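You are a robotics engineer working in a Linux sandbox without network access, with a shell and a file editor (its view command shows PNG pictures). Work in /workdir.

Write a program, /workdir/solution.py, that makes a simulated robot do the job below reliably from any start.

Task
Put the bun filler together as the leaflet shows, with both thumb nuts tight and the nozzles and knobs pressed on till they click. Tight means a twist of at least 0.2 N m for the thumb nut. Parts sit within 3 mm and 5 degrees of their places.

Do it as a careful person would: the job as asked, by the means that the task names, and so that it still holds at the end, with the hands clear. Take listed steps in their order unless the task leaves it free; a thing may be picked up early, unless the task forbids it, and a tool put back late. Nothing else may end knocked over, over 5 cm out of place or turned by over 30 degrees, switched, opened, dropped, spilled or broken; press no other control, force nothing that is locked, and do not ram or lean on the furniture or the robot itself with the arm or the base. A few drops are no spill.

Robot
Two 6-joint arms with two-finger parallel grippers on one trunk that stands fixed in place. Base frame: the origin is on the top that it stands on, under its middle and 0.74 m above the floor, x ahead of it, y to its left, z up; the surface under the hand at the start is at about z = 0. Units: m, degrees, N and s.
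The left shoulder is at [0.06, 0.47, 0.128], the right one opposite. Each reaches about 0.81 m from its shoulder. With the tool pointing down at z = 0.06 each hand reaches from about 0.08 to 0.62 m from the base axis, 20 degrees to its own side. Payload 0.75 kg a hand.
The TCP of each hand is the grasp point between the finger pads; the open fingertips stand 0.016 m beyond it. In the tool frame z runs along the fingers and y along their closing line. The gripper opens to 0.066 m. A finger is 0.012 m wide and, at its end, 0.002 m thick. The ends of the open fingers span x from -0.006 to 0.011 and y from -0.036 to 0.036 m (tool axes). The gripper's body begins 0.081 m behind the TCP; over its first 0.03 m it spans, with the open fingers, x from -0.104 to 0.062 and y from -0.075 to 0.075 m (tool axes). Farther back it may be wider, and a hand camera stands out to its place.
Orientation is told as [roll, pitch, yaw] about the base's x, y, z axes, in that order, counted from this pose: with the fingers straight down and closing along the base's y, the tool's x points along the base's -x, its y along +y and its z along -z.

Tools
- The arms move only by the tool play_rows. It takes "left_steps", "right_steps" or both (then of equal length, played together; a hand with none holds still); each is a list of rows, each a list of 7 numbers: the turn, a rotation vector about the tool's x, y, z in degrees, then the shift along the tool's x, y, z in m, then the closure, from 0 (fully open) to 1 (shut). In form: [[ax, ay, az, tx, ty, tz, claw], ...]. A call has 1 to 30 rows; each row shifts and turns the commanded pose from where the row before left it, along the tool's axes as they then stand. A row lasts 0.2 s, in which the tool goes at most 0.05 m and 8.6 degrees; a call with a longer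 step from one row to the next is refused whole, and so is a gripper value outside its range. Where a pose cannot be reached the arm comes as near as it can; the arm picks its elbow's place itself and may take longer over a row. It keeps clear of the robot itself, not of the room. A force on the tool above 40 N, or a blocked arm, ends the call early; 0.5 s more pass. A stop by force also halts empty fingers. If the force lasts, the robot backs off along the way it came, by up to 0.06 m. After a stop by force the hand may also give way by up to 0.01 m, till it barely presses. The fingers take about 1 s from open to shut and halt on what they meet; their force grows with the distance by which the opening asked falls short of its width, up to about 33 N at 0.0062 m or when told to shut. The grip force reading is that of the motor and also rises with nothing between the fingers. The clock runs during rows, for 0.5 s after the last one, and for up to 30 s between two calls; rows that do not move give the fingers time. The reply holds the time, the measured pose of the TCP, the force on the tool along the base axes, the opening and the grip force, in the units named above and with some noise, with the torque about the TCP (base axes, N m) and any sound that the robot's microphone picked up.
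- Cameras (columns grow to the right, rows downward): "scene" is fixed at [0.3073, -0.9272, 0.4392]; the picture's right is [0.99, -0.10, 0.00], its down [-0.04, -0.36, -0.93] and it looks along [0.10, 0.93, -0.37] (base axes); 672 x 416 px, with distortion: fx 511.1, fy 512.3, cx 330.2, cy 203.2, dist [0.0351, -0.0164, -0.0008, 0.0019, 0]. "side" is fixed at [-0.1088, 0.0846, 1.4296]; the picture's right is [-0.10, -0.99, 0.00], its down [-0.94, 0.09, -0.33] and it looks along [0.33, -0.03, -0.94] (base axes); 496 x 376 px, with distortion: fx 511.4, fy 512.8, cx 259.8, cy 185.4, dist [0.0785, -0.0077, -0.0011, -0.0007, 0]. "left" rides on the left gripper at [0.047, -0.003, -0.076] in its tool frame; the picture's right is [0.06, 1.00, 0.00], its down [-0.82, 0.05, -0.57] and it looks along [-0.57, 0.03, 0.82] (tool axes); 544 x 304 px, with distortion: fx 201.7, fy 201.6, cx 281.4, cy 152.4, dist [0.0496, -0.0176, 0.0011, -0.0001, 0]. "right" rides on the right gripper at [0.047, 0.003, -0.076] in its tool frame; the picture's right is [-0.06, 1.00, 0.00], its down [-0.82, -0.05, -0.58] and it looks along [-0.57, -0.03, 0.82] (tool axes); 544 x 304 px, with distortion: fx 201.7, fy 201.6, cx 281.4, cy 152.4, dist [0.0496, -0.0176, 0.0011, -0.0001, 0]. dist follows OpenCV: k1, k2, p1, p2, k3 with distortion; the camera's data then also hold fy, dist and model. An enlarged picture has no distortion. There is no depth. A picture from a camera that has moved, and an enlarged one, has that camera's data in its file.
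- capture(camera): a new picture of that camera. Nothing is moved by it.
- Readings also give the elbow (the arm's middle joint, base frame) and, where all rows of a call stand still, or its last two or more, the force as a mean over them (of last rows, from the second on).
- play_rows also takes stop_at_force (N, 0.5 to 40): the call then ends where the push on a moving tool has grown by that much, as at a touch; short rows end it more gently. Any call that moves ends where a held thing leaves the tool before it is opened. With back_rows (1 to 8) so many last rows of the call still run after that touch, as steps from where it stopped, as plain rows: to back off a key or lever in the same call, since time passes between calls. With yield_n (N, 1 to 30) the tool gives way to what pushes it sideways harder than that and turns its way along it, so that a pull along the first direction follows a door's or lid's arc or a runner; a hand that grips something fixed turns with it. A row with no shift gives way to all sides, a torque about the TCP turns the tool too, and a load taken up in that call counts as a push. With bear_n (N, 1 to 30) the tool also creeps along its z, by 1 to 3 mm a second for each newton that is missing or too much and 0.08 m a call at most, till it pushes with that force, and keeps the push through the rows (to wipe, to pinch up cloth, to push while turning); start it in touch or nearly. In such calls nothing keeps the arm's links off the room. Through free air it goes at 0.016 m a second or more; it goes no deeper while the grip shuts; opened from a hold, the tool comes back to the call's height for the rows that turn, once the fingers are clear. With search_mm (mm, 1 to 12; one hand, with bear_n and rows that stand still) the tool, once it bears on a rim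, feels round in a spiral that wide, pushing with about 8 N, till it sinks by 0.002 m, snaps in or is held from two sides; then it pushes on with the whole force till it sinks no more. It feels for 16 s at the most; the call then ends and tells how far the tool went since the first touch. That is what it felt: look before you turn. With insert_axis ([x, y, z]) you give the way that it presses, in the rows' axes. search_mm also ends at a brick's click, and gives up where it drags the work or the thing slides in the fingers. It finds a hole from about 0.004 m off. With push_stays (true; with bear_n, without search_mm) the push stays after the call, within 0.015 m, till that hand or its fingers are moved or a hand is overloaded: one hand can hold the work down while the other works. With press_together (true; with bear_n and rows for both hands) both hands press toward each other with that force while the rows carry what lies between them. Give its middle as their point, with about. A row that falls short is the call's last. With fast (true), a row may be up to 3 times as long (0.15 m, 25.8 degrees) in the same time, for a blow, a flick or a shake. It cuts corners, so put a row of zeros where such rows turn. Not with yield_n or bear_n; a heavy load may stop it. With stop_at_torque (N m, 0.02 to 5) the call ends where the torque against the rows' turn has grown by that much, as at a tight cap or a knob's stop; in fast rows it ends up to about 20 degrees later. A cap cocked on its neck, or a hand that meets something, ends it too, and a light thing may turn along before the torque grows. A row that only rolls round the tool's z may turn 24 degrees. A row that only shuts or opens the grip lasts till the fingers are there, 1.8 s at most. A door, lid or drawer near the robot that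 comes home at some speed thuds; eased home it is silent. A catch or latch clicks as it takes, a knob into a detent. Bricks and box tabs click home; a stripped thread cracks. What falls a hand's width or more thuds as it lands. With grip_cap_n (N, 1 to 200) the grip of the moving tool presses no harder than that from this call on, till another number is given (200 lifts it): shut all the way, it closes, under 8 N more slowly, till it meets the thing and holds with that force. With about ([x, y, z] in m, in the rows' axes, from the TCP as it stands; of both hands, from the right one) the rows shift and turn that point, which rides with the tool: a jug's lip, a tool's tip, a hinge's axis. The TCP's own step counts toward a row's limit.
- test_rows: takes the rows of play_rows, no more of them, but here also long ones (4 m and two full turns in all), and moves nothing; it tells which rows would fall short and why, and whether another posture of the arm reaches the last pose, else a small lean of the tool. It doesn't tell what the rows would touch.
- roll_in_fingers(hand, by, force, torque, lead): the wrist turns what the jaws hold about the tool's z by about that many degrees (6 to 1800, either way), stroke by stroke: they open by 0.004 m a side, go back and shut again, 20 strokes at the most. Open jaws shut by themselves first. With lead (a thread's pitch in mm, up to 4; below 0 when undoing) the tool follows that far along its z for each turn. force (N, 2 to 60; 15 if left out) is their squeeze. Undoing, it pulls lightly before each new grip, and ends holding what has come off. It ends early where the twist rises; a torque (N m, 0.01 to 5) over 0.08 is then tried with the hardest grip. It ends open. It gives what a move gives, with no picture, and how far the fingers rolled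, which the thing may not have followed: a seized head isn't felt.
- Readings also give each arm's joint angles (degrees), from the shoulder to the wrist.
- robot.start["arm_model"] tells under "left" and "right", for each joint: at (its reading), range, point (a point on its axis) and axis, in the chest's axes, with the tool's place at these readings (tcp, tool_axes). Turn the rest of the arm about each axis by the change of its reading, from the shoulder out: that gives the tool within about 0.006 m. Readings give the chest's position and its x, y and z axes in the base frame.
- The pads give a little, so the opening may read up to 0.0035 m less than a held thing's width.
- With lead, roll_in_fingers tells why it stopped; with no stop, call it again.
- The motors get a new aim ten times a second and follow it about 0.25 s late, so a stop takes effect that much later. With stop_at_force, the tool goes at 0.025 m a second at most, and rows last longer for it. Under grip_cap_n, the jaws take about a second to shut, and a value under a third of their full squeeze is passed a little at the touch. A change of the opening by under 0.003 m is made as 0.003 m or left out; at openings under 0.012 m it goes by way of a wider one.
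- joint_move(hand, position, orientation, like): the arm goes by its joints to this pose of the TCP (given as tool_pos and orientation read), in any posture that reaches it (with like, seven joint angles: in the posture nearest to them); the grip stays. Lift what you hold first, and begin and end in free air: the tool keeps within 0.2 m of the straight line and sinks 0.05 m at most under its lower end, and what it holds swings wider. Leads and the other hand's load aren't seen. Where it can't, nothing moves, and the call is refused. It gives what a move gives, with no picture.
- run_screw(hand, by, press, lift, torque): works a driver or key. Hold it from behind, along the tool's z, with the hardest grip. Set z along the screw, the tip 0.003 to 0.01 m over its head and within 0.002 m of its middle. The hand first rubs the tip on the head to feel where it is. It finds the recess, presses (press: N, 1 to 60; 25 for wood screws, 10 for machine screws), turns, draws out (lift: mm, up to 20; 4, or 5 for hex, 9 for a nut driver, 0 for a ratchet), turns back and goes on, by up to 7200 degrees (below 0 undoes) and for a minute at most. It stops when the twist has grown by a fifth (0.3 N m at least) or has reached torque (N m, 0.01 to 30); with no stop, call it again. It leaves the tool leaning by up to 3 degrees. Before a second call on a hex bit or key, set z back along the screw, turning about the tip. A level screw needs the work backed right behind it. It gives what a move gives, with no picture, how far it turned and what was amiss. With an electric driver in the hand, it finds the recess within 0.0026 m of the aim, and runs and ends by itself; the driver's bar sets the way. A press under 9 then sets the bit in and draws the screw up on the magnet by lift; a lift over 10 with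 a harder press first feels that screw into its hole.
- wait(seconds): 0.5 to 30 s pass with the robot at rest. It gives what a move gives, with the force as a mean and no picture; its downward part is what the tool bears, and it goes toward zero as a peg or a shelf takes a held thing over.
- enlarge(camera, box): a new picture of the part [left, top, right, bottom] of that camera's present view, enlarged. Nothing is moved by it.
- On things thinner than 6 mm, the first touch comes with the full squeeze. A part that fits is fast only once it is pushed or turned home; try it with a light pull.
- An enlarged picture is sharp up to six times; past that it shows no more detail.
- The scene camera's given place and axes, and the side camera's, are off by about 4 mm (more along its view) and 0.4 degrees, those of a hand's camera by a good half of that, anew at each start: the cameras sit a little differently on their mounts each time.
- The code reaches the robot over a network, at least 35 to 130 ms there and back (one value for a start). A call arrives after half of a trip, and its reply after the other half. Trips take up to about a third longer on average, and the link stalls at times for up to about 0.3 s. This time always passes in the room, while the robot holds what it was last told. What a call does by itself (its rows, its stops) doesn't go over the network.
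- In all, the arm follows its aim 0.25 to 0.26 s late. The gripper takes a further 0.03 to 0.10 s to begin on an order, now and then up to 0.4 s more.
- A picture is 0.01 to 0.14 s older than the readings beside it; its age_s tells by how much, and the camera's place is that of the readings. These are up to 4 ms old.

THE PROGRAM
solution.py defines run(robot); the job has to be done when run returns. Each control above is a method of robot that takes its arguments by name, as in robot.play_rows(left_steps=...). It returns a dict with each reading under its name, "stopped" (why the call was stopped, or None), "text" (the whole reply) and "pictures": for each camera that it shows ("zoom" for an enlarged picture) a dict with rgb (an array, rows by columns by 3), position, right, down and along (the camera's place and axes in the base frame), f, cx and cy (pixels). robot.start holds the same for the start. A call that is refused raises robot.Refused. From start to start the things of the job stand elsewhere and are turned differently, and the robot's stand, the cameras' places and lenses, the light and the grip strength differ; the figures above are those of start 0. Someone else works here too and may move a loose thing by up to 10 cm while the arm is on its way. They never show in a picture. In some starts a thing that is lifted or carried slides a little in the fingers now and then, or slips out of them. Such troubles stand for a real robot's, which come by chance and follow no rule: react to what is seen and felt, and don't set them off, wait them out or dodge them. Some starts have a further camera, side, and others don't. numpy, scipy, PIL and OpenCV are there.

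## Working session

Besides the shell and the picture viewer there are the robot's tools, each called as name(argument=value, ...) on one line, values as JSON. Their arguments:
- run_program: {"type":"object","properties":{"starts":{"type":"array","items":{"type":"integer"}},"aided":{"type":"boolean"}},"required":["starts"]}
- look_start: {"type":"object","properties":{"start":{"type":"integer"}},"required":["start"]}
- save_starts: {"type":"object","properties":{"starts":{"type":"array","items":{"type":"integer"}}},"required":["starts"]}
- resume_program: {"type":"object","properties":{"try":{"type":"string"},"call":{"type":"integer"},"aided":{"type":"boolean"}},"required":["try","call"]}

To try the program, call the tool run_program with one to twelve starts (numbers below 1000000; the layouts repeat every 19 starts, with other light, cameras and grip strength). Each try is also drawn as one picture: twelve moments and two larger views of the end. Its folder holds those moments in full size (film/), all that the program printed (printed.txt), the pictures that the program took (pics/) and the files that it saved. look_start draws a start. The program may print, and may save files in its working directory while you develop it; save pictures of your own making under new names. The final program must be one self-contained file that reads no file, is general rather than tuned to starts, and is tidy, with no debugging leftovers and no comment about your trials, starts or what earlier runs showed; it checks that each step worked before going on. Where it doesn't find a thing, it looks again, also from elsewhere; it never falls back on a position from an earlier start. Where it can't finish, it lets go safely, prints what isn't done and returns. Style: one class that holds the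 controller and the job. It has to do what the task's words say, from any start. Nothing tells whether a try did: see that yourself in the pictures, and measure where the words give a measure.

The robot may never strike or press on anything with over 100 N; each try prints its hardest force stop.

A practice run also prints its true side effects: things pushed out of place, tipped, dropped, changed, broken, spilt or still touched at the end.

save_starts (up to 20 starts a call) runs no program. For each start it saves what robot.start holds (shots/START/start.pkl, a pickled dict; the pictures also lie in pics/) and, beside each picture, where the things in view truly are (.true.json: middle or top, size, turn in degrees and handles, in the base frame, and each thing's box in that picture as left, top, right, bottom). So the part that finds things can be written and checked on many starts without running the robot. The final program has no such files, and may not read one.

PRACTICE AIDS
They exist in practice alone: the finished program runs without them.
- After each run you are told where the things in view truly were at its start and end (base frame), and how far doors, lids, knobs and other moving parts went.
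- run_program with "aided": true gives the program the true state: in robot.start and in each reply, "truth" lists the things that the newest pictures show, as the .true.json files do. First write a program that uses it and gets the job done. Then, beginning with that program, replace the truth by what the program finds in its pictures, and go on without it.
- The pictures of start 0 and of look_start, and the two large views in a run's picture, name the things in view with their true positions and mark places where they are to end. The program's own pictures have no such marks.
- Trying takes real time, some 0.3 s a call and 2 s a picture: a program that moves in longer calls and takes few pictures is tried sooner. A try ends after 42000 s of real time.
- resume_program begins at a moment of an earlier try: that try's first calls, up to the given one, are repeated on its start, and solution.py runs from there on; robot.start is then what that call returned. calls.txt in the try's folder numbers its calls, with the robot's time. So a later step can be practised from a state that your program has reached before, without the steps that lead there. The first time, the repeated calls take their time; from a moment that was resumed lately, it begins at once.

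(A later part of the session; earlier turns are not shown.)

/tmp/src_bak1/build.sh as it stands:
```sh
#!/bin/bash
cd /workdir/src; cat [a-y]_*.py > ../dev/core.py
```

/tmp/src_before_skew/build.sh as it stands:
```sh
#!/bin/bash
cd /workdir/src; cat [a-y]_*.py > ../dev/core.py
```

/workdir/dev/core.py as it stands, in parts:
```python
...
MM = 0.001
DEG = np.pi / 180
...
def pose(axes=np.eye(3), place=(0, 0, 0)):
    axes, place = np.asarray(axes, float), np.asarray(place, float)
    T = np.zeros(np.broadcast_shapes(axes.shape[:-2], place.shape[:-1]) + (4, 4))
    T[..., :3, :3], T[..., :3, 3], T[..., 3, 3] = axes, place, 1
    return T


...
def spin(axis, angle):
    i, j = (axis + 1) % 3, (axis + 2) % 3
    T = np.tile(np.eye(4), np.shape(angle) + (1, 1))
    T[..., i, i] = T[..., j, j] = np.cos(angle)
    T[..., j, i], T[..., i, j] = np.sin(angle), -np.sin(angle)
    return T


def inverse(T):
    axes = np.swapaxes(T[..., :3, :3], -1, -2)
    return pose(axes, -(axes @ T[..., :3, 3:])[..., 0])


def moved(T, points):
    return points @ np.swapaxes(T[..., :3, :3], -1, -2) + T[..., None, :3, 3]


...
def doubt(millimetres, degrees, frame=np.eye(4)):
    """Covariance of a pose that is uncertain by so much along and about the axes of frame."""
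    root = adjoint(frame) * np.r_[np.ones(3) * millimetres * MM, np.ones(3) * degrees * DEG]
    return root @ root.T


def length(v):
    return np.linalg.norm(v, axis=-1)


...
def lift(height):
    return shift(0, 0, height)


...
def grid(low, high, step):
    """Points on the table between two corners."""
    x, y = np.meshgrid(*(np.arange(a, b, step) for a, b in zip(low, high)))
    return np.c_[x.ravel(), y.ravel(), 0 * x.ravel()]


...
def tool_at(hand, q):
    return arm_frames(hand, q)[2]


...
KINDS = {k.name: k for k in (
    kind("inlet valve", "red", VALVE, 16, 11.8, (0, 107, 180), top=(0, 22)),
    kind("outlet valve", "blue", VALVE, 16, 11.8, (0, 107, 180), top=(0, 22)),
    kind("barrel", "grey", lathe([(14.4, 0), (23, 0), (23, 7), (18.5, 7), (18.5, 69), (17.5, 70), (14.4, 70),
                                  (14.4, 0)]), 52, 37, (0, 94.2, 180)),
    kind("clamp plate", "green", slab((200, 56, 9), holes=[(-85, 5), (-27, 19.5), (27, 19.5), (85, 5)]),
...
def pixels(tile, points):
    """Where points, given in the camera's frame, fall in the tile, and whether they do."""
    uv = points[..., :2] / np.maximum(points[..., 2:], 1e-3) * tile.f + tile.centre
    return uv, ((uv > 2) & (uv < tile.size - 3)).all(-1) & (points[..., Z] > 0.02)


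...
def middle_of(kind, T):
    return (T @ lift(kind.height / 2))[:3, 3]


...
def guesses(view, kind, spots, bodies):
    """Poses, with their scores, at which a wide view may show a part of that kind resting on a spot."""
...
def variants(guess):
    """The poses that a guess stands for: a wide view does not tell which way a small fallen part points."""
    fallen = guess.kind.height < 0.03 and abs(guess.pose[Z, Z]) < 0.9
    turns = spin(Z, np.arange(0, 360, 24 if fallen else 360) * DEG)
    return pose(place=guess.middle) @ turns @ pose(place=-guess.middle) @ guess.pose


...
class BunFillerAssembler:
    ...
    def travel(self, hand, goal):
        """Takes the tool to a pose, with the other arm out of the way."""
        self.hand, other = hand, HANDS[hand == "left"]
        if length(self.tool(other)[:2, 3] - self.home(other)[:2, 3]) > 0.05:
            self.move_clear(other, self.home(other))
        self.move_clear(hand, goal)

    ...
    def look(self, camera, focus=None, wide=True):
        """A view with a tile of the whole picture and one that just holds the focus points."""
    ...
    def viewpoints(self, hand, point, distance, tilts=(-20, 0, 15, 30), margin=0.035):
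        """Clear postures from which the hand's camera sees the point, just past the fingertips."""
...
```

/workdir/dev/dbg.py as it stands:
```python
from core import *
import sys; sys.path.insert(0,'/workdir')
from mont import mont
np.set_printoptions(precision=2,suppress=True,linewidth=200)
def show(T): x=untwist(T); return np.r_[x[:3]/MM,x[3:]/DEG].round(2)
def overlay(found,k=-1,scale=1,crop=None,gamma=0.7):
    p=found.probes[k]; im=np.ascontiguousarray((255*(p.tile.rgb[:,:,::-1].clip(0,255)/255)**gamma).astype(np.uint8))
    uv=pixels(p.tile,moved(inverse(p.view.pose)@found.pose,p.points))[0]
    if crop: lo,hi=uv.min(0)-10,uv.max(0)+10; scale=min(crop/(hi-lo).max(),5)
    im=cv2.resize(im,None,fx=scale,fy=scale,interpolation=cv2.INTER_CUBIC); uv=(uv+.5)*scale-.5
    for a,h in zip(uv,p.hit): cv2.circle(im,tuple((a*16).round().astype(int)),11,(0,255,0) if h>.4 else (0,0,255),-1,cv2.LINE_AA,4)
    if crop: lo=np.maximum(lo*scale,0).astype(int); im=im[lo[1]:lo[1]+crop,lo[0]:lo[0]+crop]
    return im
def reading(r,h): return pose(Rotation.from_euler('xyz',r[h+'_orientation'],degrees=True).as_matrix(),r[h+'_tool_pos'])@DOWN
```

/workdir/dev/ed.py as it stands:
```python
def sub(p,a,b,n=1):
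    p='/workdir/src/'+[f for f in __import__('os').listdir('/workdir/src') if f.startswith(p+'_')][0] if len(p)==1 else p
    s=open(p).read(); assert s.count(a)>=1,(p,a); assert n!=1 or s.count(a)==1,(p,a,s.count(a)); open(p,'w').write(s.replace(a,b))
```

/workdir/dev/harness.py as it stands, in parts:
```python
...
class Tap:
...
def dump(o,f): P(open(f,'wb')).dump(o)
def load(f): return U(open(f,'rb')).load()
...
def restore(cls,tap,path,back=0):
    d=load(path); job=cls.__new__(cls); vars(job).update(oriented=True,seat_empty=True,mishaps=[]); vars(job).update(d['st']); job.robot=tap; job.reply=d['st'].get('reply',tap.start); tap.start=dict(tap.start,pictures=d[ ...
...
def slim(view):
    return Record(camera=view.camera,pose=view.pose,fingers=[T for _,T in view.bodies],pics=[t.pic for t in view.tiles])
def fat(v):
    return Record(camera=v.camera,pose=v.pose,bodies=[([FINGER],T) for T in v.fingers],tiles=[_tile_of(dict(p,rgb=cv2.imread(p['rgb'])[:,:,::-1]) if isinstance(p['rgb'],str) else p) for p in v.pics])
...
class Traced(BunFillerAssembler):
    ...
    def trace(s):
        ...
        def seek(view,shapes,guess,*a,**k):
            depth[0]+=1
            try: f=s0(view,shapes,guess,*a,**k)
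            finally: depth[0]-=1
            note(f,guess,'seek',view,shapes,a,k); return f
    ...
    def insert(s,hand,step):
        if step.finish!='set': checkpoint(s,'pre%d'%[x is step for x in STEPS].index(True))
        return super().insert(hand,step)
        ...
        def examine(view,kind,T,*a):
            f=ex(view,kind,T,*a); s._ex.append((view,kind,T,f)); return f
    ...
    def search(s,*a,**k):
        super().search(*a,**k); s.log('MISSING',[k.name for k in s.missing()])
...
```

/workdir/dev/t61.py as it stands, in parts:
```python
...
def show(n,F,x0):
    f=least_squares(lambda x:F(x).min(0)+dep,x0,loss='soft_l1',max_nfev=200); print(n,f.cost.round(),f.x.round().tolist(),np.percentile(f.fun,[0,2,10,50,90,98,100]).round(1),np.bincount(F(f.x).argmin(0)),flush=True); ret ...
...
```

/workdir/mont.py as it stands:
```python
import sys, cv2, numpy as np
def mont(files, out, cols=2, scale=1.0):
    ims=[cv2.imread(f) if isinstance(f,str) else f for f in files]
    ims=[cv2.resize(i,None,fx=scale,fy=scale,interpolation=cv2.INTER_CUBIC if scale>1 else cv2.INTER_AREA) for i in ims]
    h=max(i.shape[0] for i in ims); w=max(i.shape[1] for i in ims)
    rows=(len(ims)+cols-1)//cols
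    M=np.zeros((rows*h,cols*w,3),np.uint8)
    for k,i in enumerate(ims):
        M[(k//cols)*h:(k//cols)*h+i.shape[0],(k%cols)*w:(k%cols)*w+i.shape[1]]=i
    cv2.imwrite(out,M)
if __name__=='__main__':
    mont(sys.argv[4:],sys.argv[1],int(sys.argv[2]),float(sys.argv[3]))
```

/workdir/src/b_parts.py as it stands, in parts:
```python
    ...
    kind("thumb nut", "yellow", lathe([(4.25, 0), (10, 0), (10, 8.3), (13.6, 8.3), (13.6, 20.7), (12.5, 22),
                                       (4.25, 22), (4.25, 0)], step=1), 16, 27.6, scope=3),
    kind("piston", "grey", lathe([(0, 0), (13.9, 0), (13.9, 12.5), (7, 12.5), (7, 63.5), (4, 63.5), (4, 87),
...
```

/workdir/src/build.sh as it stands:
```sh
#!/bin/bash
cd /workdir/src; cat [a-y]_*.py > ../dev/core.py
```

View /tmp/m.png

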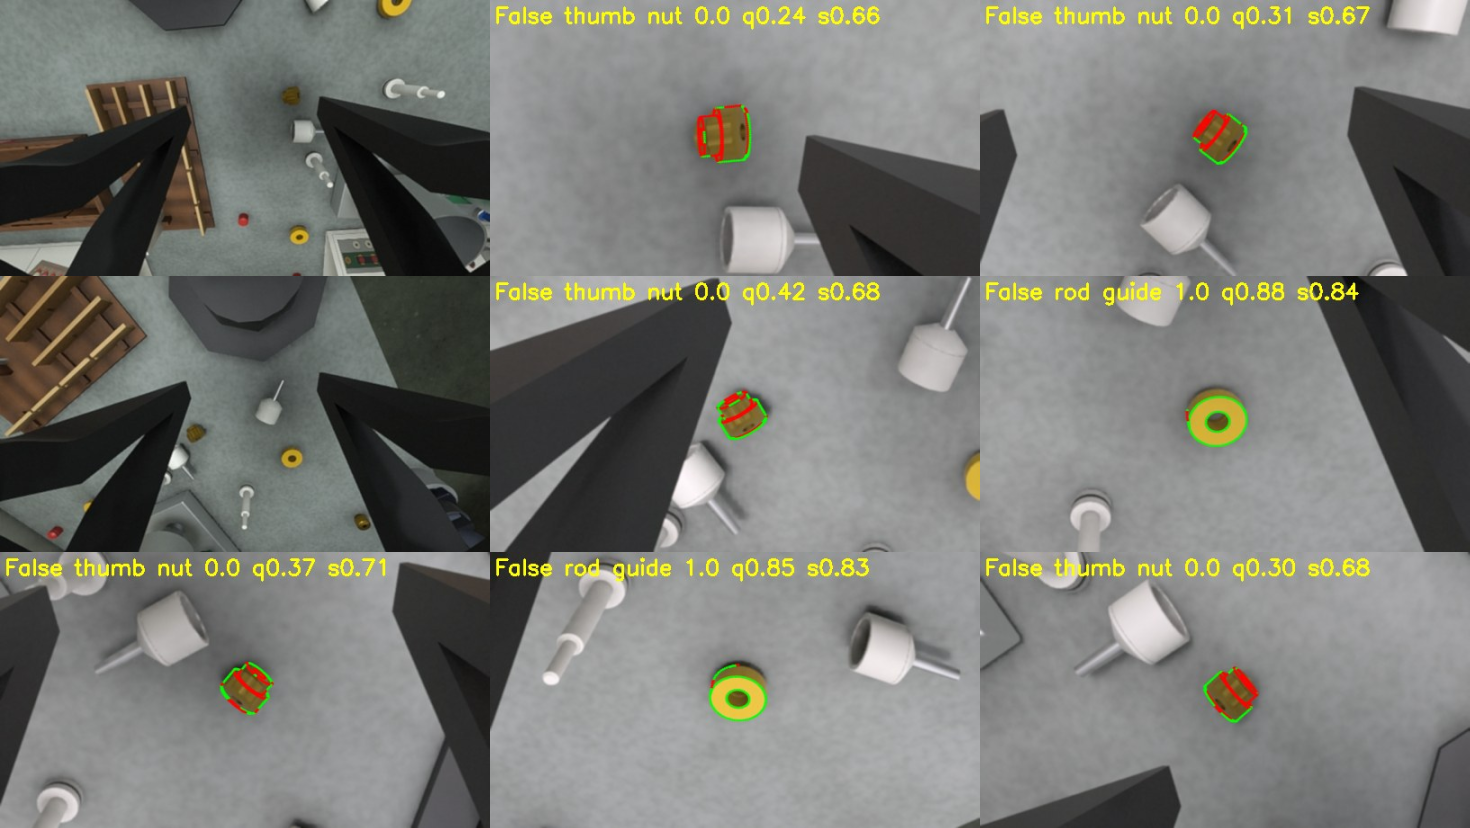

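```bash
cd /workdir && ls runs/054_start382/pics | wc -l; ls runs/054_start382/pics | sed -n 1,6p; cat > /tmp/w.py <<'EOF'
from harness import *
np.set_printoptions(suppress=True,linewidth=200)
d=load('/workdir/runs/054_start382/ck_end.pkl')['st']
print(d.keys())
EOF
PYTHONPATH=dev:$PYTHONPATH python /tmp/w.py; ls -la runs/054_start382/*.pkl | head -20; ls dev
```

```text
1000
000_left.json
000_left.png
000_right.json
000_right.png
000_scene.json
000_scene.png
dict_keys(['reply', 'arms', 'base', 'leaflet', 'area', 'last_seen', 'hand', 'things', 'mishaps', 'oriented', 'clicked', 'seat_empty', 'random', 'moves', '_ex', '_seat', '_pt', '_pl', '_k', '_home', '_w'])
-rw-r--r-- 1 agent agent  2445683 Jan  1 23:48 runs/054_start382/ck_0.pkl
-rw-r--r-- 1 agent agent  2455533 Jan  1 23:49 runs/054_start382/ck_1.pkl
-rw-r--r-- 1 agent agent  2463988 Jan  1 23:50 runs/054_start382/ck_2.pkl
-rw-r--r-- 1 agent agent  2471585 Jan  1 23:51 runs/054_start382/ck_3.pkl
-rw-r--r-- 1 agent agent  2480834 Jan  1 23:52 runs/054_start382/ck_4.pkl
-rw-r--r-- 1 agent agent  2493540 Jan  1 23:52 runs/054_start382/ck_5.pkl
-rw-r--r-- 1 agent agent  2514885 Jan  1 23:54 runs/054_start382/ck_6.pkl
-rw-r--r-- 1 agent agent  2564231 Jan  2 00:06 runs/054_start382/ck_7.pkl
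-rw-r--r-- 1 agent agent  2414065 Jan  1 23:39 runs/054_start382/ck_bearings.pkl
-rw-r--r-- 1 agent agent  2912211 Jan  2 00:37 runs/054_start382/ck_end.pkl
-rw-r--r-- 1 agent agent  2548482 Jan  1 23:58 runs/054_start382/ck_pre7.pkl
-rw-r--r-- 1 agent agent  2435671 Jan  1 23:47 runs/054_start382/ck_room.pkl
-rw-r--r-- 1 agent agent 19167370 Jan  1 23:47 runs/054_start382/ck_search.pkl
__pycache__
base_fit.pkl
base_fit2.pkl
base_p.pkl
body.pkl
bundle.py
bundle2.py
core.py
dbg.py
ed.py
exp1.py
exp2.py
exp3.py
exp4.py
exp5.py
harness.py
kin.py
leaflets.pkl
obs.pkl
obs2.pkl
plot.py
probe_body.py
rd.py
shapes0.py
shapes1.py
simple.py
t1.py
t10.py
t11.py
t12.py
t13.py
t14.py
t15.py
t16.py
t17.py
t18.py
t19.py
t2.py
t20.py
t21.py
t22.py
t23.py
t24.py
t25.py
t26.py
t27.py
t28.py
t3.py
t30.py
t31.py
t32.py
t33.py
t34.py
t35.py
t36.py
t37.py
t38.py
t39.py
t4.py
t40.py
t41.py
t42.py
t43.py
t44.py
t45.py
t46.py
t47.py
t48.py
t49.py
t5.py
t50.py
t51.py
t52.py
t53.py
t54.py
t55.py
t56.py
t57.py
t58.py
t59.py
t6.py
t60.py
t61.py
t62.py
t63.py
t64.py
t65.py
t66.py
t67.py
t68.py
t69.py
t7.py
t8.py
t9.py
traced_solution.py
vis.py
x1.py
x2.py
```

```bash
cd /workdir && ./lg 054 382 | grep "checkpoint 7"; cat > solution.py <<'EOF'
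import sys; sys.path.insert(0,'/workdir/dev')
from harness import *
def run(robot):
    j=restore(Traced,Tap(robot),'/workdir/runs/054_start382/ck_7.pkl'); j.trace()
    j.last_seen=np.array([.27,-.34]); j.search(5)
    close=[]
    p=np.array([.27,-.333,.014])
    for d in (.12,.16):
        q=j.viewpoints('right',p,d,(-20,0,20,40),0.02)
        for k in np.linspace(0,len(q)-1,5).astype(int):
            j.travel('right',tool_at('right',q[k])); v=j.look('right',p+np.array([[.02,.02,.02],[-.02,-.02,-.02],[.02,-.02,0],[-.02,.02,0]]),False); close.append(slim(v))
    dump(dict(views=j.views,close=close,things=j.things,base=j.base,leaflet=j.leaflet),'views.pkl')
EOF
./lg 054 382 | awk '{t=$2; sub(/s\]/,"",t); if (t+0>=2440 && t+0<=2490) print}' | cut -c1-200
```

```text
[684 960s] checkpoint 7
[1474 2443s] SPOT left [512. 252. 297.] 0s 0 looks []
[1480 2450s] SPOT right [116. -396. 297.] 9s 2 looks []
[1484 2463s] SPOT right [510. -264. 300.] 5s 1 looks []
[1488 2475s] SPOT left [550. 324. 276.] 0s 0 looks []
[1489 2476s] STOP stopped in row 1 (left hand): the force on the tool passed its limit at 40 N (the readings are from after the 
[1489 2476s] PRINT Setback: the left arm has met something on its way
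[1492 2480s] STEP 8 thumb nut
[1495 2485s] SPOT left [240. -0. 305.] 0s 0 looks []
[1498 2489s] SPOT left [376. 254. 306.] 0s 0 looks []
```

resume_program(try="054_start382", call=684)

```text
start 382: the program crashed; ended at 1015 s after 24 calls; force stops 0; side effects: none; picture: runs/055_start382/film.png
truly, at the start (base frame, m): filler base middle [0.444, -0.091, 0.076], turned 84.0 degrees; inlet valve middle [0.361, 0.19, 0.011], turned -115.0 degrees; outlet valve middle [0.227, -0.109, 0.011], turned -44.0 degrees; pump barrel middle [0.322, -0.034, 0.035], turned 90.0 degrees; piston middle [0.378, -0.299, 0.044], turned -159.0 degrees; rod guide middle [0.153, -0.201, 0.008], turned 134.0 degrees; inlet valve middle [0.316, -0.152, 0.011], turned -35.0 degrees; outlet valve middle [0.433, -0.369, 0.011], turned -27.0 degrees; pump barrel middle [0.14, 0.161, 0.035], turned 97.0 degrees; piston middle [0.267, -0.182, 0.044], turned 15.0 degrees; rod guide middle [0.552, -0.323, 0.008], turned 123.0 degrees; clamp plate middle [0.225, 0.343, 0.005], turned -46.0 degrees; push bar middle [0.436, 0.22, 0.007], turned 98.0 degrees; hopper lid middle [0.558, 0.269, 0.018], turned -29.0 degrees; thumb nut middle [0.285, -0.393, 0.011], turned -58.0 degrees; nozzle middle [0.122, -0.311, 0.018], turned -147.0 degrees
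truly, at the end (base frame, m): filler base middle [0.444, -0.091, 0.076], turned 84.0 degrees; inlet valve middle [0.435, -0.002, 0.047], turned -120.0 degrees; outlet valve middle [0.485, -0.062, 0.047], turned -80.0 degrees; pump barrel middle [0.43, -0.056, 0.071], turned 84.0 degrees; piston middle [0.378, -0.299, 0.044], turned -159.0 degrees; rod guide middle [0.153, -0.201, 0.008], turned 134.0 degrees; inlet valve middle [0.43, -0.055, 0.047], turned -92.0 degrees; outlet valve middle [0.492, -0.009, 0.048], turned -4.0 degrees; pump barrel middle [0.435, -0.002, 0.071], turned 120.0 degrees; piston middle [0.267, -0.182, 0.044], turned 15.0 degrees; rod guide middle [0.552, -0.323, 0.008], turned 123.0 degrees; clamp plate middle [0.432, -0.03, 0.048], turned -96.0 degrees; push bar middle [0.436, 0.22, 0.007], turned 98.0 degrees; hopper lid middle [0.558, 0.269, 0.018], turned -29.0 degrees; thumb nut middle [0.266, -0.337, 0.014], turned -119.0 degrees; nozzle middle [0.122, -0.311, 0.018], turned -147.0 degrees
Traceback (most recent call last):
  File "solution.py", line 11, in run
    j.travel('right',tool_at('right',q[k])); v=j.look('right',p+np.array([[.02,.02,.02],[-.02,-.02,-.02],[.02,-.02,0],[-.02,.02,0]]),False); close.append(slim(v))
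                                     ~^^^
IndexError: index 0 is out of bounds for axis 0 with size 0
```

```bash
cd /workdir && ./tx 054 382 1484 1493 left; cat > /tmp/w.py <<'EOF'
from harness import *
np.set_printoptions(suppress=True,linewidth=200)
st=load('/workdir/runs/054_start382/ck_end.pkl')['st']
for m in st['moves']:
    if 2455<m['t']<2486: print(round(m['t']),m['h'],(m['q0']/DEG).round(0),(m['goal']/DEG).round(0),(m['q']/DEG).round(0),(tool_at(m['h'],m['q0'])[:3,3]/MM).round(),(tool_at(m['h'],m['goal'])[:3,3]/MM).round(),(tool_at(m['h'],m['q'])[:3,3]/MM).round(),m['ok'])
print(show(st['leaflet']))
for n in 'search','6','7': print(show(load(f'/workdir/runs/054_start382/ck_{n}.pkl')['st']['leaflet']))
EOF
PYTHONPATH=dev:$PYTHONPATH python /tmp/w.py
```

```text
--- 1485 right: 15 [0.2963,0.3624,0.2728] [2.4,-1.7,-0.1] [0.03,0.02,-0.01] 0.066 0.0 [23.5,-20.4,0.0,102.3,1.2,95.0,0.5]
--- 1486 left: 12 [0.6025,0.3403,0.2133] [-6.5,1.8,-1.3] [-0.1,-0.18,-0.06] 0.066 0.0 [14.2,48.9,0.0,15.2,-2.4,109.4,40.0]
--- 1487 left: 1 [0.6011,0.3409,0.2072] [-10.6,2.4,-4.6] [-0.14,-0.16,-0.05] 0.066 0.2 [14.2,49.2,0.0,15.8,-2.4,109.8,40.0]
--- 1489 left: 12 [0.5944,0.3425,0.1875] [-4.9,0.7,-2.3] [0.09,0.13,0.05] 0.066 0.0 [14.2,49.3,0.0,19.5,-2.4,110.3,39.9] !left hand out of reach, approached as far as the arm can: row 1 (row 1 !stopped in row 1 (left hand): the force on the tool passed its limit a
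--- 1490 left: 1 [0.5957,0.342,0.1776] [15.1,-3.9,2.4] [0.11,0.2,0.01] 0.066 0.0 [14.2,50.0,0.0,20.0,-2.4,109.8,39.9]
--- 1491 left: 5 [0.5803,0.3459,0.2221] [15.7,-5.6,5.0] [0.04,0.2,0.03] 0.066 0.0 [14.2,44.2,0.0,22.2,-2.3,111.3,39.9]
--- 1492 right: 1 [0.5803,0.346,0.2222] [15.1,-3.7,4.4] [0.02,0.21,0.02] 0.066 0.1 [14.2,44.2,0.0,22.2,-2.3,111.3,39.9]
--- 1493 left: 16 [0.2597,0.0036,0.2236] [7.2,-14.0,5.3] [0.25,-0.01,-0.06] 0.066 0.2 [61.0,29.0,0.0,50.5,15.1,96.6,90.4]
2462 right [ 48. -36. 125.   1. 106.   3.] [ 33.  36.  39. -15. 109. -76.] [ 33.  37.  37. -15. 111. -77.] [ 137. -379.  219.] [ 504. -240.  221.] [ 506. -239.  221.] True
2471 right [ 33.  37.  37. -15. 111. -77.] [ 21. -21. 103.  -0.  98.   1.] [ 21. -21. 103.  -0.  97.   1.] [ 506. -239.  221.] [ 290. -380.  270.] [ 290. -380.  271.] True
2474 left [-23. -20. 102.   0.  97.  -3.] [-13.  42.  28.   4. 106. -41.] [-14.  49.  15.   4. 112. -42.] [292. 373. 272.] [592. 364. 209.] [597. 353. 211.] True
2479 left [-14.  50.  20.   4. 112. -42.] [-14.  47.  20.   4. 115. -42.] [-14.  44.  22.   4. 114. -42.] [590. 355. 176.] [578. 358. 201.] [575. 358. 221.] True
2484 left [-14.  44.  22.   4. 114. -42.] [-60.  30.  50. -15.  99. -92.] [-60.  29.  50. -14.  99. -93.] [575. 359. 221.] [268.  14. 214.] [266.  15. 221.] True
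[554.91 -41.93   0.     0.     0.     1.45]
[556.25 -40.95   0.     0.     0.     1.29]
[556.25 -40.95   0.     0.     0.     1.29]
[553.65 -43.11   0.     0.     0.     1.37]
```

```bash
cd /workdir && cat > solution.py <<'EOF'
import sys; sys.path.insert(0,'/workdir/dev')
from harness import *
def run(robot):
    j=restore(Traced,Tap(robot),'/workdir/runs/054_start382/ck_7.pkl'); j.trace()
    j.last_seen=np.array([.27,-.34]); j.search(6)
    close=[]
    p=np.array([.27,-.333,.014])
    try:
      for d,dz in ((.21,0),(.21,.06)):
        q=j.viewpoints('right',p,d,(-20,0,20,40),0.02)
        for k in np.linspace(0,len(q)-1,4).astype(int):
            j.travel('right',lift(-dz)@tool_at('right',q[k])); v=j.look('right',p+np.array([[.02,.02,.02],[-.02,-.02,-.02],[.02,-.02,0],[-.02,.02,0]]),False); close.append(slim(v))
    finally: dump(dict(views=j.views,close=close,things=j.things,base=j.base,leaflet=j.leaflet),'views.pkl')
EOF
```

```text
(no output)
```

resume_program(try="054_start382", call=684)

```text
start 382: the program ran to its end; ended at 1063 s after 46 calls; force stops 0; side effects: none; picture: runs/056_start382/film.png
truly, at the start (base frame, m): filler base middle [0.444, -0.091, 0.076], turned 84.0 degrees; inlet valve middle [0.361, 0.19, 0.011], turned -115.0 degrees; outlet valve middle [0.227, -0.109, 0.011], turned -44.0 degrees; pump barrel middle [0.322, -0.034, 0.035], turned 90.0 degrees; piston middle [0.378, -0.299, 0.044], turned -159.0 degrees; rod guide middle [0.153, -0.201, 0.008], turned 134.0 degrees; inlet valve middle [0.316, -0.152, 0.011], turned -35.0 degrees; outlet valve middle [0.433, -0.369, 0.011], turned -27.0 degrees; pump barrel middle [0.14, 0.161, 0.035], turned 97.0 degrees; piston middle [0.267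, -0.182, 0.044], turned 15.0 degrees; rod guide middle [0.552, -0.323, 0.008], turned 123.0 degrees; clamp plate middle [0.225, 0.343, 0.005], turned -46.0 degrees; push bar middle [0.436, 0.22, 0.007], turned 98.0 degrees; hopper lid middle [0.558, 0.269, 0.018], turned -29.0 degrees; thumb nut middle [0.285, -0.393, 0.011], turned -58.0 degrees; nozzle middle [0.122, -0.311, 0.018], turned -147.0 degrees
truly, at the end (base frame, m): filler base middle [0.444, -0.091, 0.076], turned 84.0 degrees; outlet valve middle [0.485, -0.062, 0.047], turned -80.0 degrees; pump barrel middle [0.43, -0.056, 0.071], turned 84.0 degrees; piston middle [0.378, -0.299, 0.044], turned -159.0 degrees; rod guide middle [0.153, -0.201, 0.008], turned 134.0 degrees; outlet valve middle [0.492, -0.009, 0.048], turned -4.0 degrees; pump barrel middle [0.435, -0.002, 0.071], turned 120.0 degrees; piston middle [0.267, -0.182, 0.044], turned 15.0 degrees; rod guide middle [0.552, -0.323, 0.008], turned 123.0 degrees; clamp plate middle [0.432, -0.03, 0.048], turned -96.0 degrees; push bar middle [0.436, 0.22, 0.007], turned 98.0 degrees; hopper lid middle [0.558, 0.269, 0.018], turned -29.0 degrees; thumb nut middle [0.266, -0.337, 0.014], turned -119.0 degrees; nozzle middle [0.122, -0.311, 0.018], turned -147.0 degrees; thumb nut middle [0.424, -0.114, 0.063], turned 128.0 degrees; nozzle middle [0.324, -0.303, 0.018], turned 85.0 degrees
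```

```bash
cd /workdir && cat dev/dbg.py | head -60; cat > /tmp/w.py <<'EOF'
from harness import *
np.set_printoptions(suppress=True,linewidth=200)
d=load('/workdir/runs/056_start382/views.pkl')
ims=[]
p=np.array([.27,-.333,.014])
for v in d['close']:
    v=fat(v); t=v.tiles[0]; uv=pixels(t,moved(inverse(v.pose),p[None]))[0][0].astype(int)
    im=t.pic['rgb'][:,:,::-1]; im=cv2.copyMakeBorder(im,150,150,150,150,0)[uv[1]+40:uv[1]+260,uv[0]+40:uv[0]+260]
    ims.append(cv2.resize(np.clip(im*1.5,0,255).astype(np.uint8),(400,400),interpolation=cv2.INTER_CUBIC))
cv2.imwrite('/tmp/m.png',np.vstack([np.hstack(ims[:4]),np.hstack(ims[4:8])]))
EOF
PYTHONPATH=dev:$PYTHONPATH python /tmp/w.py
```

```text
from core import *
import sys; sys.path.insert(0,'/workdir')
from mont import mont
np.set_printoptions(precision=2,suppress=True,linewidth=200)
def show(T): x=untwist(T); return np.r_[x[:3]/MM,x[3:]/DEG].round(2)
def overlay(found,k=-1,scale=1,crop=None,gamma=0.7):
    p=found.probes[k]; im=np.ascontiguousarray((255*(p.tile.rgb[:,:,::-1].clip(0,255)/255)**gamma).astype(np.uint8))
    uv=pixels(p.tile,moved(inverse(p.view.pose)@found.pose,p.points))[0]
    if crop: lo,hi=uv.min(0)-10,uv.max(0)+10; scale=min(crop/(hi-lo).max(),5)
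    im=cv2.resize(im,None,fx=scale,fy=scale,interpolation=cv2.INTER_CUBIC); uv=(uv+.5)*scale-.5
    for a,h in zip(uv,p.hit): cv2.circle(im,tuple((a*16).round().astype(int)),11,(0,255,0) if h>.4 else (0,0,255),-1,cv2.LINE_AA,4)
    if crop: lo=np.maximum(lo*scale,0).astype(int); im=im[lo[1]:lo[1]+crop,lo[0]:lo[0]+crop]
    return im
def reading(r,h): return pose(Rotation.from_euler('xyz',r[h+'_orientation'],degrees=True).as_matrix(),r[h+'_tool_pos'])@DOWN
```

View /tmp/m.png

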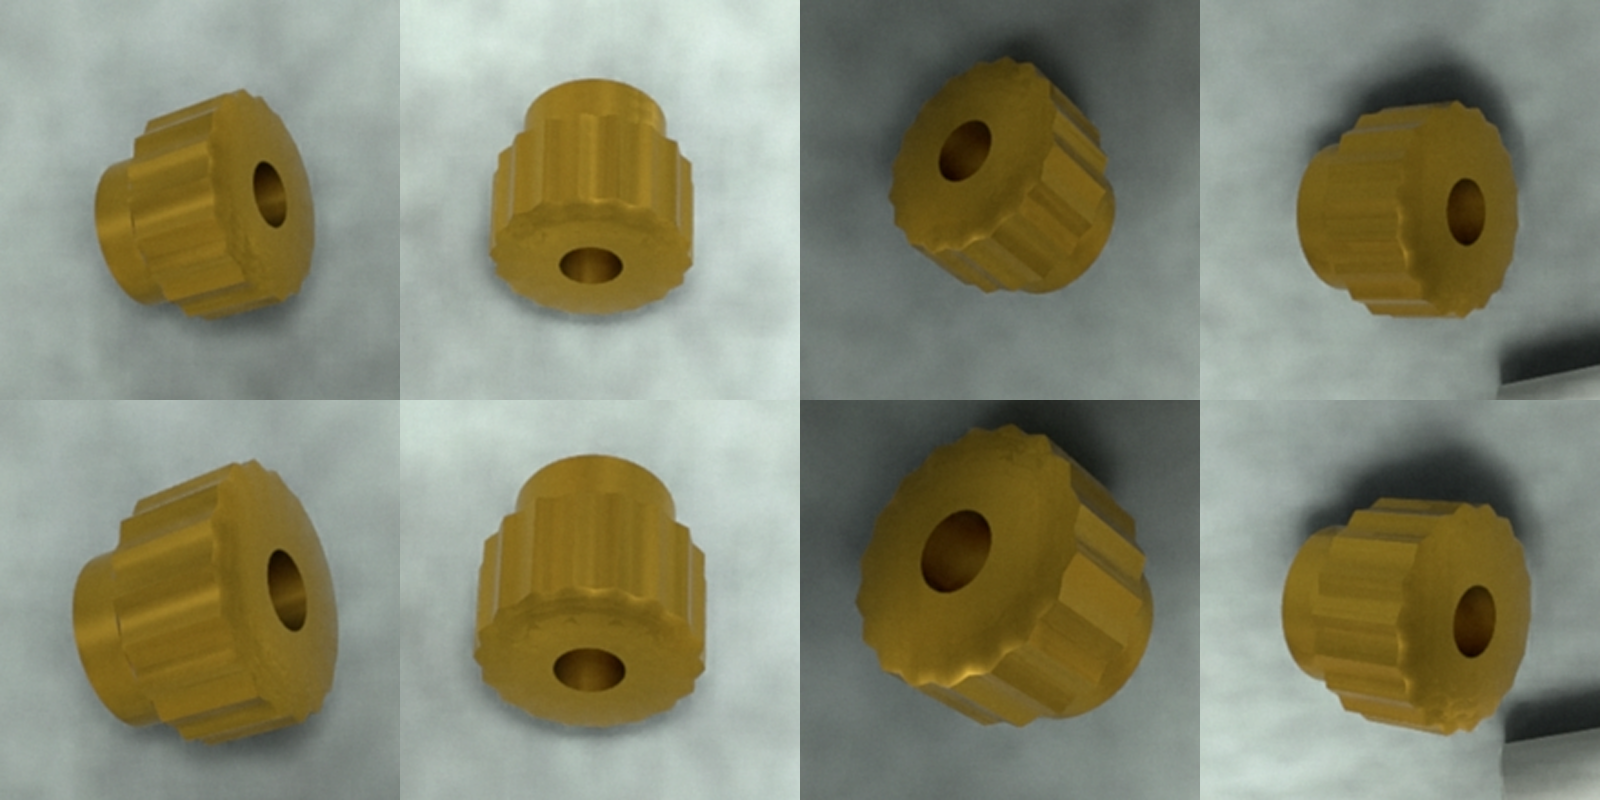

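```bash
cd /workdir && cat > /tmp/w.py <<'EOF'
from harness import *
d=load('/workdir/runs/056_start382/views.pkl')
p=np.array([.27,-.333,.014]); k=KINDS['thumb nut']
ims=[]
for v in d['close']:
    v=fat(v); res=[]
    for tilt in (66,90):
        for a in range(0,360,30):
            T=pose(place=p)@spin(Z,a*DEG)@spin(Y,tilt*DEG)@lift(-.011)
            f=seek(v,k.shapes,T,doubt((4,4,2),(8,8,8),inverse(T)@pose(place=p)))
            res.append(f)
    f=max(res,key=lambda f:f.quality); print(round(f.quality,2),(middle_of(k,f.pose)/MM).round(1),round(np.arccos(f.pose[2,2])/DEG),round(np.arctan2(f.pose[1,2],f.pose[0,2])/DEG))
    im=overlay(f,crop=400); ims.append(cv2.copyMakeBorder(im,0,400-im.shape[0],0,400-im.shape[1],0))
cv2.imwrite('/tmp/m.png',np.vstack([np.hstack(ims[:4]),np.hstack(ims[4:8])]))
EOF
PYTHONPATH=dev:$PYTHONPATH python /tmp/w.py
```

```text
0.53 [ 271.8 -333.    13.4] 60 100
0.54 [ 271.5 -333.6   12.8] 60 100
0.49 [ 271.9 -332.9   12.7] 60 100
0.5 [ 272.2 -333.5   13.8] 59 99
0.45 [ 271.7 -333.1   14.3] 60 100
0.51 [ 271.4 -334.    13.5] 60 100
0.45 [ 271.9 -333.2   14.1] 59 100
0.49 [ 272.6 -333.8   13.2] 59 98
```

View /tmp/m.png

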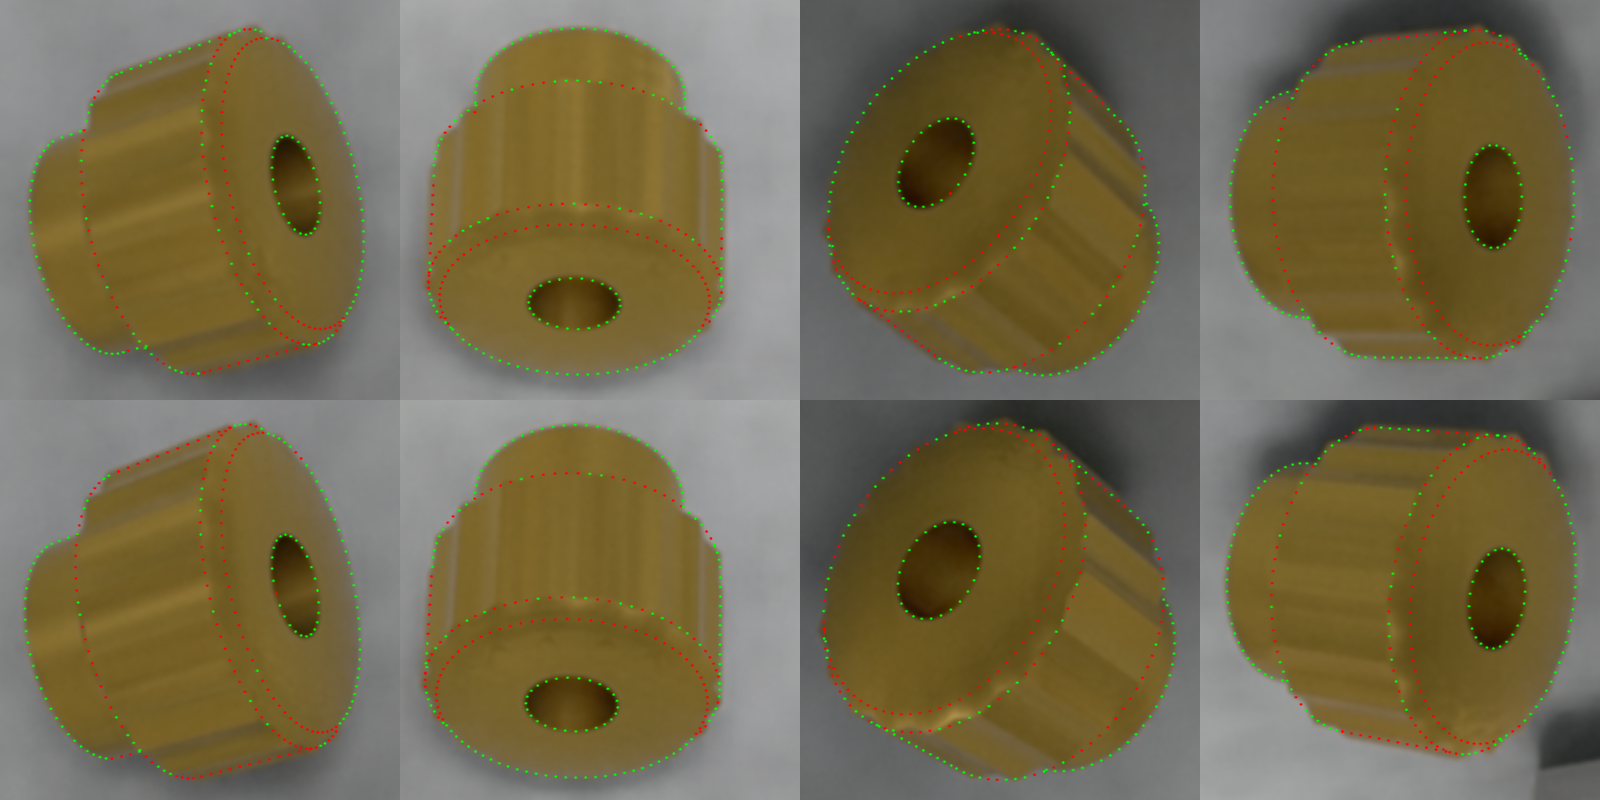

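```bash
cd /workdir && cat > /tmp/e.py <<'EOF'
from ed import *
sub('b',"(4.25, 22), (4.25, 0)], step=1), 16, 27.6, scope=3),","(4.25, 22), (4.25, 0)], step=1), 16, 27.6, (0, 60, 90, 180), scope=3),")
EOF
PYTHONPATH=dev:$PYTHONPATH python /tmp/e.py && bash src/build.sh; cat > /tmp/w.py <<'EOF'
from harness import *
d=load('/workdir/runs/056_start382/views.pkl')
p=np.array([.272,-.333,.0135]); k=KINDS['thumb nut']
print([ (s[2,3]/MM).round(1) for s in k.stances],[middle_of(k,s)/MM for s in k.stances])
J=BunFillerAssembler
for w in d['views']:
    v=fat(w['view']); spots=grid((.22,-.38),(.32,-.28),.004)
    g=guesses(v,k,spots,v.bodies); g.sort(key=lambda g:-g.score)
    best={}
    for x in g[::-1]: best[x.stance]=x
    print('wide',(v.pose[:3,3]/MM).round(),{s:round(x.score,2) for s,x in best.items()})
    for c in w['close']:
        if length(c['rivals'][0].middle-p)<.03:
            cv=fat(c['view'])
            print('   ',{s:round(max(J.examine(cv,k,T,4,[]).quality for T in variants(x)),2) for s,x in best.items()})
EOF
PYTHONPATH=dev:$PYTHONPATH python /tmp/w.py
```

```text
[np.float64(0.0), np.float64(7.9), np.float64(13.6), np.float64(22.0)] [array([ 0., -0., 11.]), array([ 0.  , -0.  , 13.41]), array([ 0.  , -0.  , 13.55]), array([-0., -0., 11.])]
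wide [ 350. -243.  298.] {2: np.float32(0.53), 3: np.float32(0.64), 1: np.float32(0.71), 0: np.float32(0.71)}
    {2: np.float64(0.27), 3: np.float64(0.2), 1: np.float64(0.62), 0: np.float64(0.3)}
wide [ 350. -371.  300.] {2: np.float32(0.49), 1: np.float32(0.68), 3: np.float32(0.71), 0: np.float32(0.73)}
    {2: np.float64(0.36), 1: np.float64(0.68), 3: np.float64(0.26), 0: np.float64(0.25)}
wide [ 216. -244.  302.] {2: np.float32(0.54), 3: np.float32(0.65), 0: np.float32(0.71), 1: np.float32(0.78)}
    {2: np.float64(0.27), 3: np.float64(0.23), 0: np.float64(0.3), 1: np.float64(0.66)}
wide [  87. -244.  301.] {2: np.float32(0.56), 3: np.float32(0.65), 1: np.float32(0.74), 0: np.float32(0.75)}
    {2: np.float64(0.28), 3: np.float64(0.19), 1: np.float64(0.65), 0: np.float64(0.38)}
wide [216. 276. 302.] {}
wide [476. 401. 298.] {}
```

```bash
cd /workdir && ./lg 054 387 | awk '{t=$2; sub(/s\]/,"",t); if ((t+0>=1604 && t+0<=1690) || t+0>=1980) print}' | grep -v "measure_hold fit\|stir from" | cut -c1-170 | head -90;  ls runs/054_start387/dbg | awk -F_ '$1>=1150' | grep -v hold_fit | tr '\n' ' ' | cut -c1-1500
```

```text
[1136 1604s] measure_filler seek q0.62 e2315 [-0.4 0.8 1.1 -0.2 0.2 -0.2]
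[1136 1604s] placement fit q0.60 e398 [-0.1 0.4 -0.4 0. 0. -0.]
[1136 1604s] placement seek q0.60 e398 [-0.1 0.5 -4.6 0. 0.1 -0.]
[1136 1604s] PLACED nozzle [-0.1 0. -0.1 0. 0. -0.] clicked True 
[1136 1604s] checkpoint 17
[1136 1604s] STEP 18 lid
[1136 1604s] PLAN lid [542. 314. -0.] left 5/5 cost 2.2 to seat 0s
[1136 1604s] PICK lid left [542. 314. -0.] cost 2.21 slant 0.00 lean 5.00
[1140 1612s] locate seek q0.82 e119 [0.8 -0.1 0.8 0. 0.2 0.]
[1141 1614s] settle True 1 [-0.2 0.7 -0.2]
[1142 1614s] locate seek q0.85 e114 [-0. -0.2 -0.1 -0.1 0.2 0.]
[1143 1616s] settle True 1 [-1.2 -0.7 -0.4]
[1146 1618s] measure_hold seek q0.82 e90 [-0.1 0. -0.2 -0.2 -0.1 0.]
[1146 1618s] hold [2.3 0.1 11.1] axis [-4.8 0.1] w 22.10
[1149 1623s] measure_hold seek q0.73 e183 [0. -0.1 -0. -0.2 -0. -0.]
[1149 1623s] hold [2.3 0. 11.1] axis [-4.7 0.3] w 22.10
[1149 1623s] measure_filler seek q0.00 e0 [0. 0. 0. 0. 0. 0.]
[1149 1623s] measure_filler seek q0.40 e25 [12.1 -7.4 0.5 0.1 0. 1.7]
[1151 1626s] settle True 2 [0.7 0.3 0.2]
[1154 1632s] bear 9 [-0.2 0.6 0.9] [-0.6 -0.1 7.4] F [-2.7, 4.1, 10.7] 22.10
[1155 1634s] bear 15 [-0.5 0.6 0.8] [-0.7 -0.5 7.4] F [-1.8, 5.9, 15.9] 22.10
[1155 1634s] SINK False [-0.7 -0.5 7.4] F [-1.8, 5.9, 15.9]
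[1158 1635s] measure_hold seek q0.76 e176 [0.1 -0.2 0.2 -0.5 -0.3 -0.]
[1158 1635s] hold [2.3 0. 10.9] axis [-4.3 0.7] w 22.10
[1158 1635s] measure_filler seek q0.67 e13 [1.8 1.4 0.3 0. 0. -0.]
[1160 1638s] settle True 2 [-0.7 0.5 0.3]
[1163 1644s] bear 9 [0.2 0.2 0.6] [-0.2 0.2 7.6] F [-3.7, 4.5, 10.7] 22.10
[1164 1646s] bear 15 [0.2 1.1 -0.4] [-1.1 0.2 6.5] F [-1.7, 3.9, 15.1] 22.10
[1165 1648s] bear 21 [0.4 1.4 -0.8] [-1.4 0.5 6.1] F [0.1, 3.7, 22.4] 22.10
[1165 1648s] SINK False [-1.4 0.5 6.1] F [0.1, 3.7, 22.4]
[1168 1649s] measure_hold seek q0.75 e186 [0.9 -1.7 0.8 -3.7 -2.2 -0.1]
[1168 1649s] hold [2.1 -0.3 10.2] axis [-1.3 3.5] w 22.10
[1168 1649s] measure_filler seek q0.00 e0 [0. 0. 0. 0. 0. 0.]
[1168 1649s] measure_filler seek q0.73 e12 [-0.1 9.2 0.3 0. 0. -0.]
[1169 1651s] settle True 1 [0.6 -0.1 0.5]
[1172 1657s] bear 9 [-1.4 2.5 -1.2] [-2.6 -1.2 5.5] F [-5.4, 6.2, 9.7] 22.10
[1173 1659s] bear 15 [-1.5 2.4 -1.4] [-2.5 -1.3 5.3] F [-9.3, 12.6, 14.3] 22.10
[1174 1661s] bear 21 [-2.1 3. -3.] [-3.1 -1.9 3.7] F [-9.6, 12.5, 20.5] 21.80
[1177 1666s] bear 9 [-1.5 1.9 0.7] [-2. -1.3 4.2] F [-6.0, 6.7, 10.3] 21.80
[1178 1668s] bear 15 [-1.5 1.9 0.1] [-2. -1.3 3.6] F [-10.0, 13.0, 14.5] 21.80
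[1179 1670s] bear 21 [-1.4 2. -0.1] [-2.1 -1.3 3.5] F [-8.9, 12.6, 21.4] 21.80
[1179 1670s] SINK False [-2.1 -1.3 3.5] F [-8.9, 12.6, 21.4]
[1182 1671s] measure_hold seek q0.65 e188 [5. -0.8 2.4 -2.5 -13.3 -0.8]
[1182 1671s] hold [2.4 -0. 8.4] axis [12.2 2.3] w 21.80
[1182 1671s] measure_filler seek q0.50 e44 [5.2 -1.1 1. -0.9 -0.1 -0.7]
[1183 1674s] settle True 1 [0.7 0.3 -0.2]
[1186 1680s] bear 9 [0.2 -0.3 0.1] [0.3 0.2 6.6] F [-6.8, 8.5, 10.8] 21.80
[1187 1682s] bear 15 [1.4 -1.9 0.] [2. 1.3 6.6] F [-10.4, 16.4, 12.6] 21.80
[1188 1684s] bear 21 [1.6 -2.2 -0.5] [2.3 1.4 6.1] F [-1.3, 3.0, 27.0] 21.60
[1188 1684s] SINK False [2.3 1.4 6.1] F [-1.3, 3.0, 27.0]
[1191 1685s] measure_hold seek q0.75 e185 [-0.1 -0. 1.1 -0. -0.1 -0.]
[1191 1685s] hold [2.7 -0. 7.3] axis [12.3 2.4] w 21.60
[1191 1685s] measure_filler seek q0.09 e4 [-0.1 -1.9 -0.5 -0.1 0. -0.1]
[1191 1685s] measure_filler seek q0.64 e19 [5.7 -8.3 0.3 -0. -0. -0.]
[1192 1687s] settle True 1 [0.2 0.6 -0.6]
[1406 1982s] measure_hold seek q0.71 e97 [-0. -0. -0. 0. 0. -0.]
[1406 1982s] hold [2.6 0.1 9.3] axis [2.3 -1.7] w 21.80
[1409 1987s] ASIDE [155. 75. 0.]
[1410 1988s] STEP 18 lid
[1410 1988s] PLAN lid [155. 76. 1.] left 5/5 cost 2.6 to seat 0s
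[1410 1988s] PICK lid left [155. 76. 1.] cost 2.64 slant 0.00 lean 5.00
[1413 1990s] locate seek q0.88 e119 [-0.1 -0.3 0.1 0. -0. -0.]
[1414 1992s] settle True 1 [-0.1 0.9 0.]
[1415 1992s] locate seek q0.88 e112 [0.4 0.4 -0. 0. 0. 0.]
[1417 1995s] settle True 2 [0.2 -0.2 0.3]
[1420 1998s] measure_hold seek q0.81 e84 [0.3 -0.5 -0. -0.1 -0.2 -0.]
[1420 1998s] hold [3.5 0.1 12.7] axis [-4.8 -0.2] w 22.10
[1423 2004s] measure_hold seek q0.74 e170 [-0. 0.1 0.1 -0. 0.2 -0.]
[1423 2004s] hold [3.6 0.1 12.6] axis [-4.9 -0.] w 22.10
[1423 2004s] measure_filler seek q0.19 e648 [-4.4 0.3 -3.3 -0.1 0.6 0.]
[1423 2004s] measure_filler seek q0.19 e645 [-6.6 -3.5 0.8 -0.4 0.4 2.4]
[1423 2004s] PRINT Setback: the filler's base is not where it was
[1426 2012s] measure_hold seek q0.81 e84 [0. -0.1 -0.1 0. -0.1 0.]
[1426 2012s] hold [3.5 0.1 12.7] axis [-4.9 -0.1] w 22.10
[1429 2017s] ASIDE [155. 75. 0.]
[1430 2018s] STEP 18 lid
[1521 2163s] PLAN lid [155. 76. 1.] left 0/0 cost 2.4 to seat 0s
[1521 2163s] PICK lid left [155. 76. 1.] cost 2.44 slant 0.00 lean 0.00
[1525 2171s] locate seek q0.85 e122 [2. 1.2 -0.2 0. -0.1 -0.]
[1526 2173s] settle True 1 [0.5 0.9 -0.2]
[1527 2173s] locate seek q0.85 e115 [-0.1 0.2 0.1 0. -0.1 -0.]
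[1528 2174s] settle True 1 [1.2 -0.2 0.6]
[1531 2177s] measure_hold seek q0.69 e90 [0.1 -0.4 -0.2 -0.1 0.2 -0.]
[1531 2177s] hold [3.7 0.1 12.5] axis [0. 0.2] w 22.10
[1534 2182s] measure_hold seek q0.61 e182 [0. -0. 0.1 -0.2 -0. -0.]
[1534 2182s] hold [3.7 0.1 12.4] axis [0.2 0.3] w 22.10
[1534 2182s] measure_filler seek q0.73 e12 [-0. -0.5 -0. -0. 0. -0.]
[1535 2184s] settle True 1 [-0.2 0.5 -0.2]
[1536 2186s] SINK True [-1. 0.9 1.8] F [6.4, -7.9, 3.4]
[1542 2192s] PRESS 16 False 6:0.9,1.0,0.1/6 8:0.9,0.9,-0.0/18 11:0.9,0.9,-0.0/17 14:0.9,0.9,-0.2/13 16:0.8,0.9,-0.2/15 0:0.9,0.9,0.1/5
1158_measure_filler_seek.jpg 1158_measure_hold_seek.jpg 1168_measure_filler_seek.jpg 1168_measure_hold_seek.jpg 1182_measure_filler_seek.jpg 1182_measure_hold_seek.jpg 1191_measure_filler_seek.jpg 1191_measure_hold_seek.jpg 1200_measure_filler_seek.jpg 1200_measure_hold_seek.jpg 1211_measure_filler_seek.jpg 1211_measure_hold_seek.jpg 1221_measure_filler_seek.jpg 1221_measure_hold_seek.jpg 1230_measure_filler_seek.jpg 1230_measure_hold_seek.jpg 1240_measure_filler_seek.jpg 1240_measure_hold_seek.jpg 1250_measure_filler_seek.jpg 1250_measure_hold_seek.jpg 1259_measure_filler_seek.jpg 1259_measure_hold_seek.jpg 1269_measure_filler_seek.jpg 1269_measure_hold_seek.jpg 1272_measure_hold_seek.jpg 1279_locate_seek.jpg 1281_locate_seek.jpg 1285_measure_hold_seek.jpg 1288_measure_filler_seek.jpg 1288_measure_hold_seek.jpg 1296_measure_filler_seek.jpg 1296_measure_hold_seek.jpg 1306_measure_filler_seek.jpg 1306_measure_hold_seek.jpg 1315_measure_filler_seek.jpg 1315_measure_hold_seek.jpg 1325_measure_filler_seek.jpg 1325_measure_hold_seek.jpg 1335_measure_filler_seek.jpg 1335_measure_hold_seek.jpg 1345_measure_filler_seek.jpg 1345_measure_hold_seek.jpg 1354_measure_filler_seek.jpg 1354_measure_hold_seek.jpg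 1363_measure_filler_seek.jpg 1363_measure_hold_seek.jpg 1373_measure_filler_seek.jpg 1373_measure_hold_seek.jpg 1383_measure_filler_seek.jpg 1383_measure_hold_seek.jpg 1393_measure_filler_seek.jpg 1393_measure_hold_seek.jpg 1403_measure_filler_seek.jpg 1403_measure_hold_seek.jpg 1406
```

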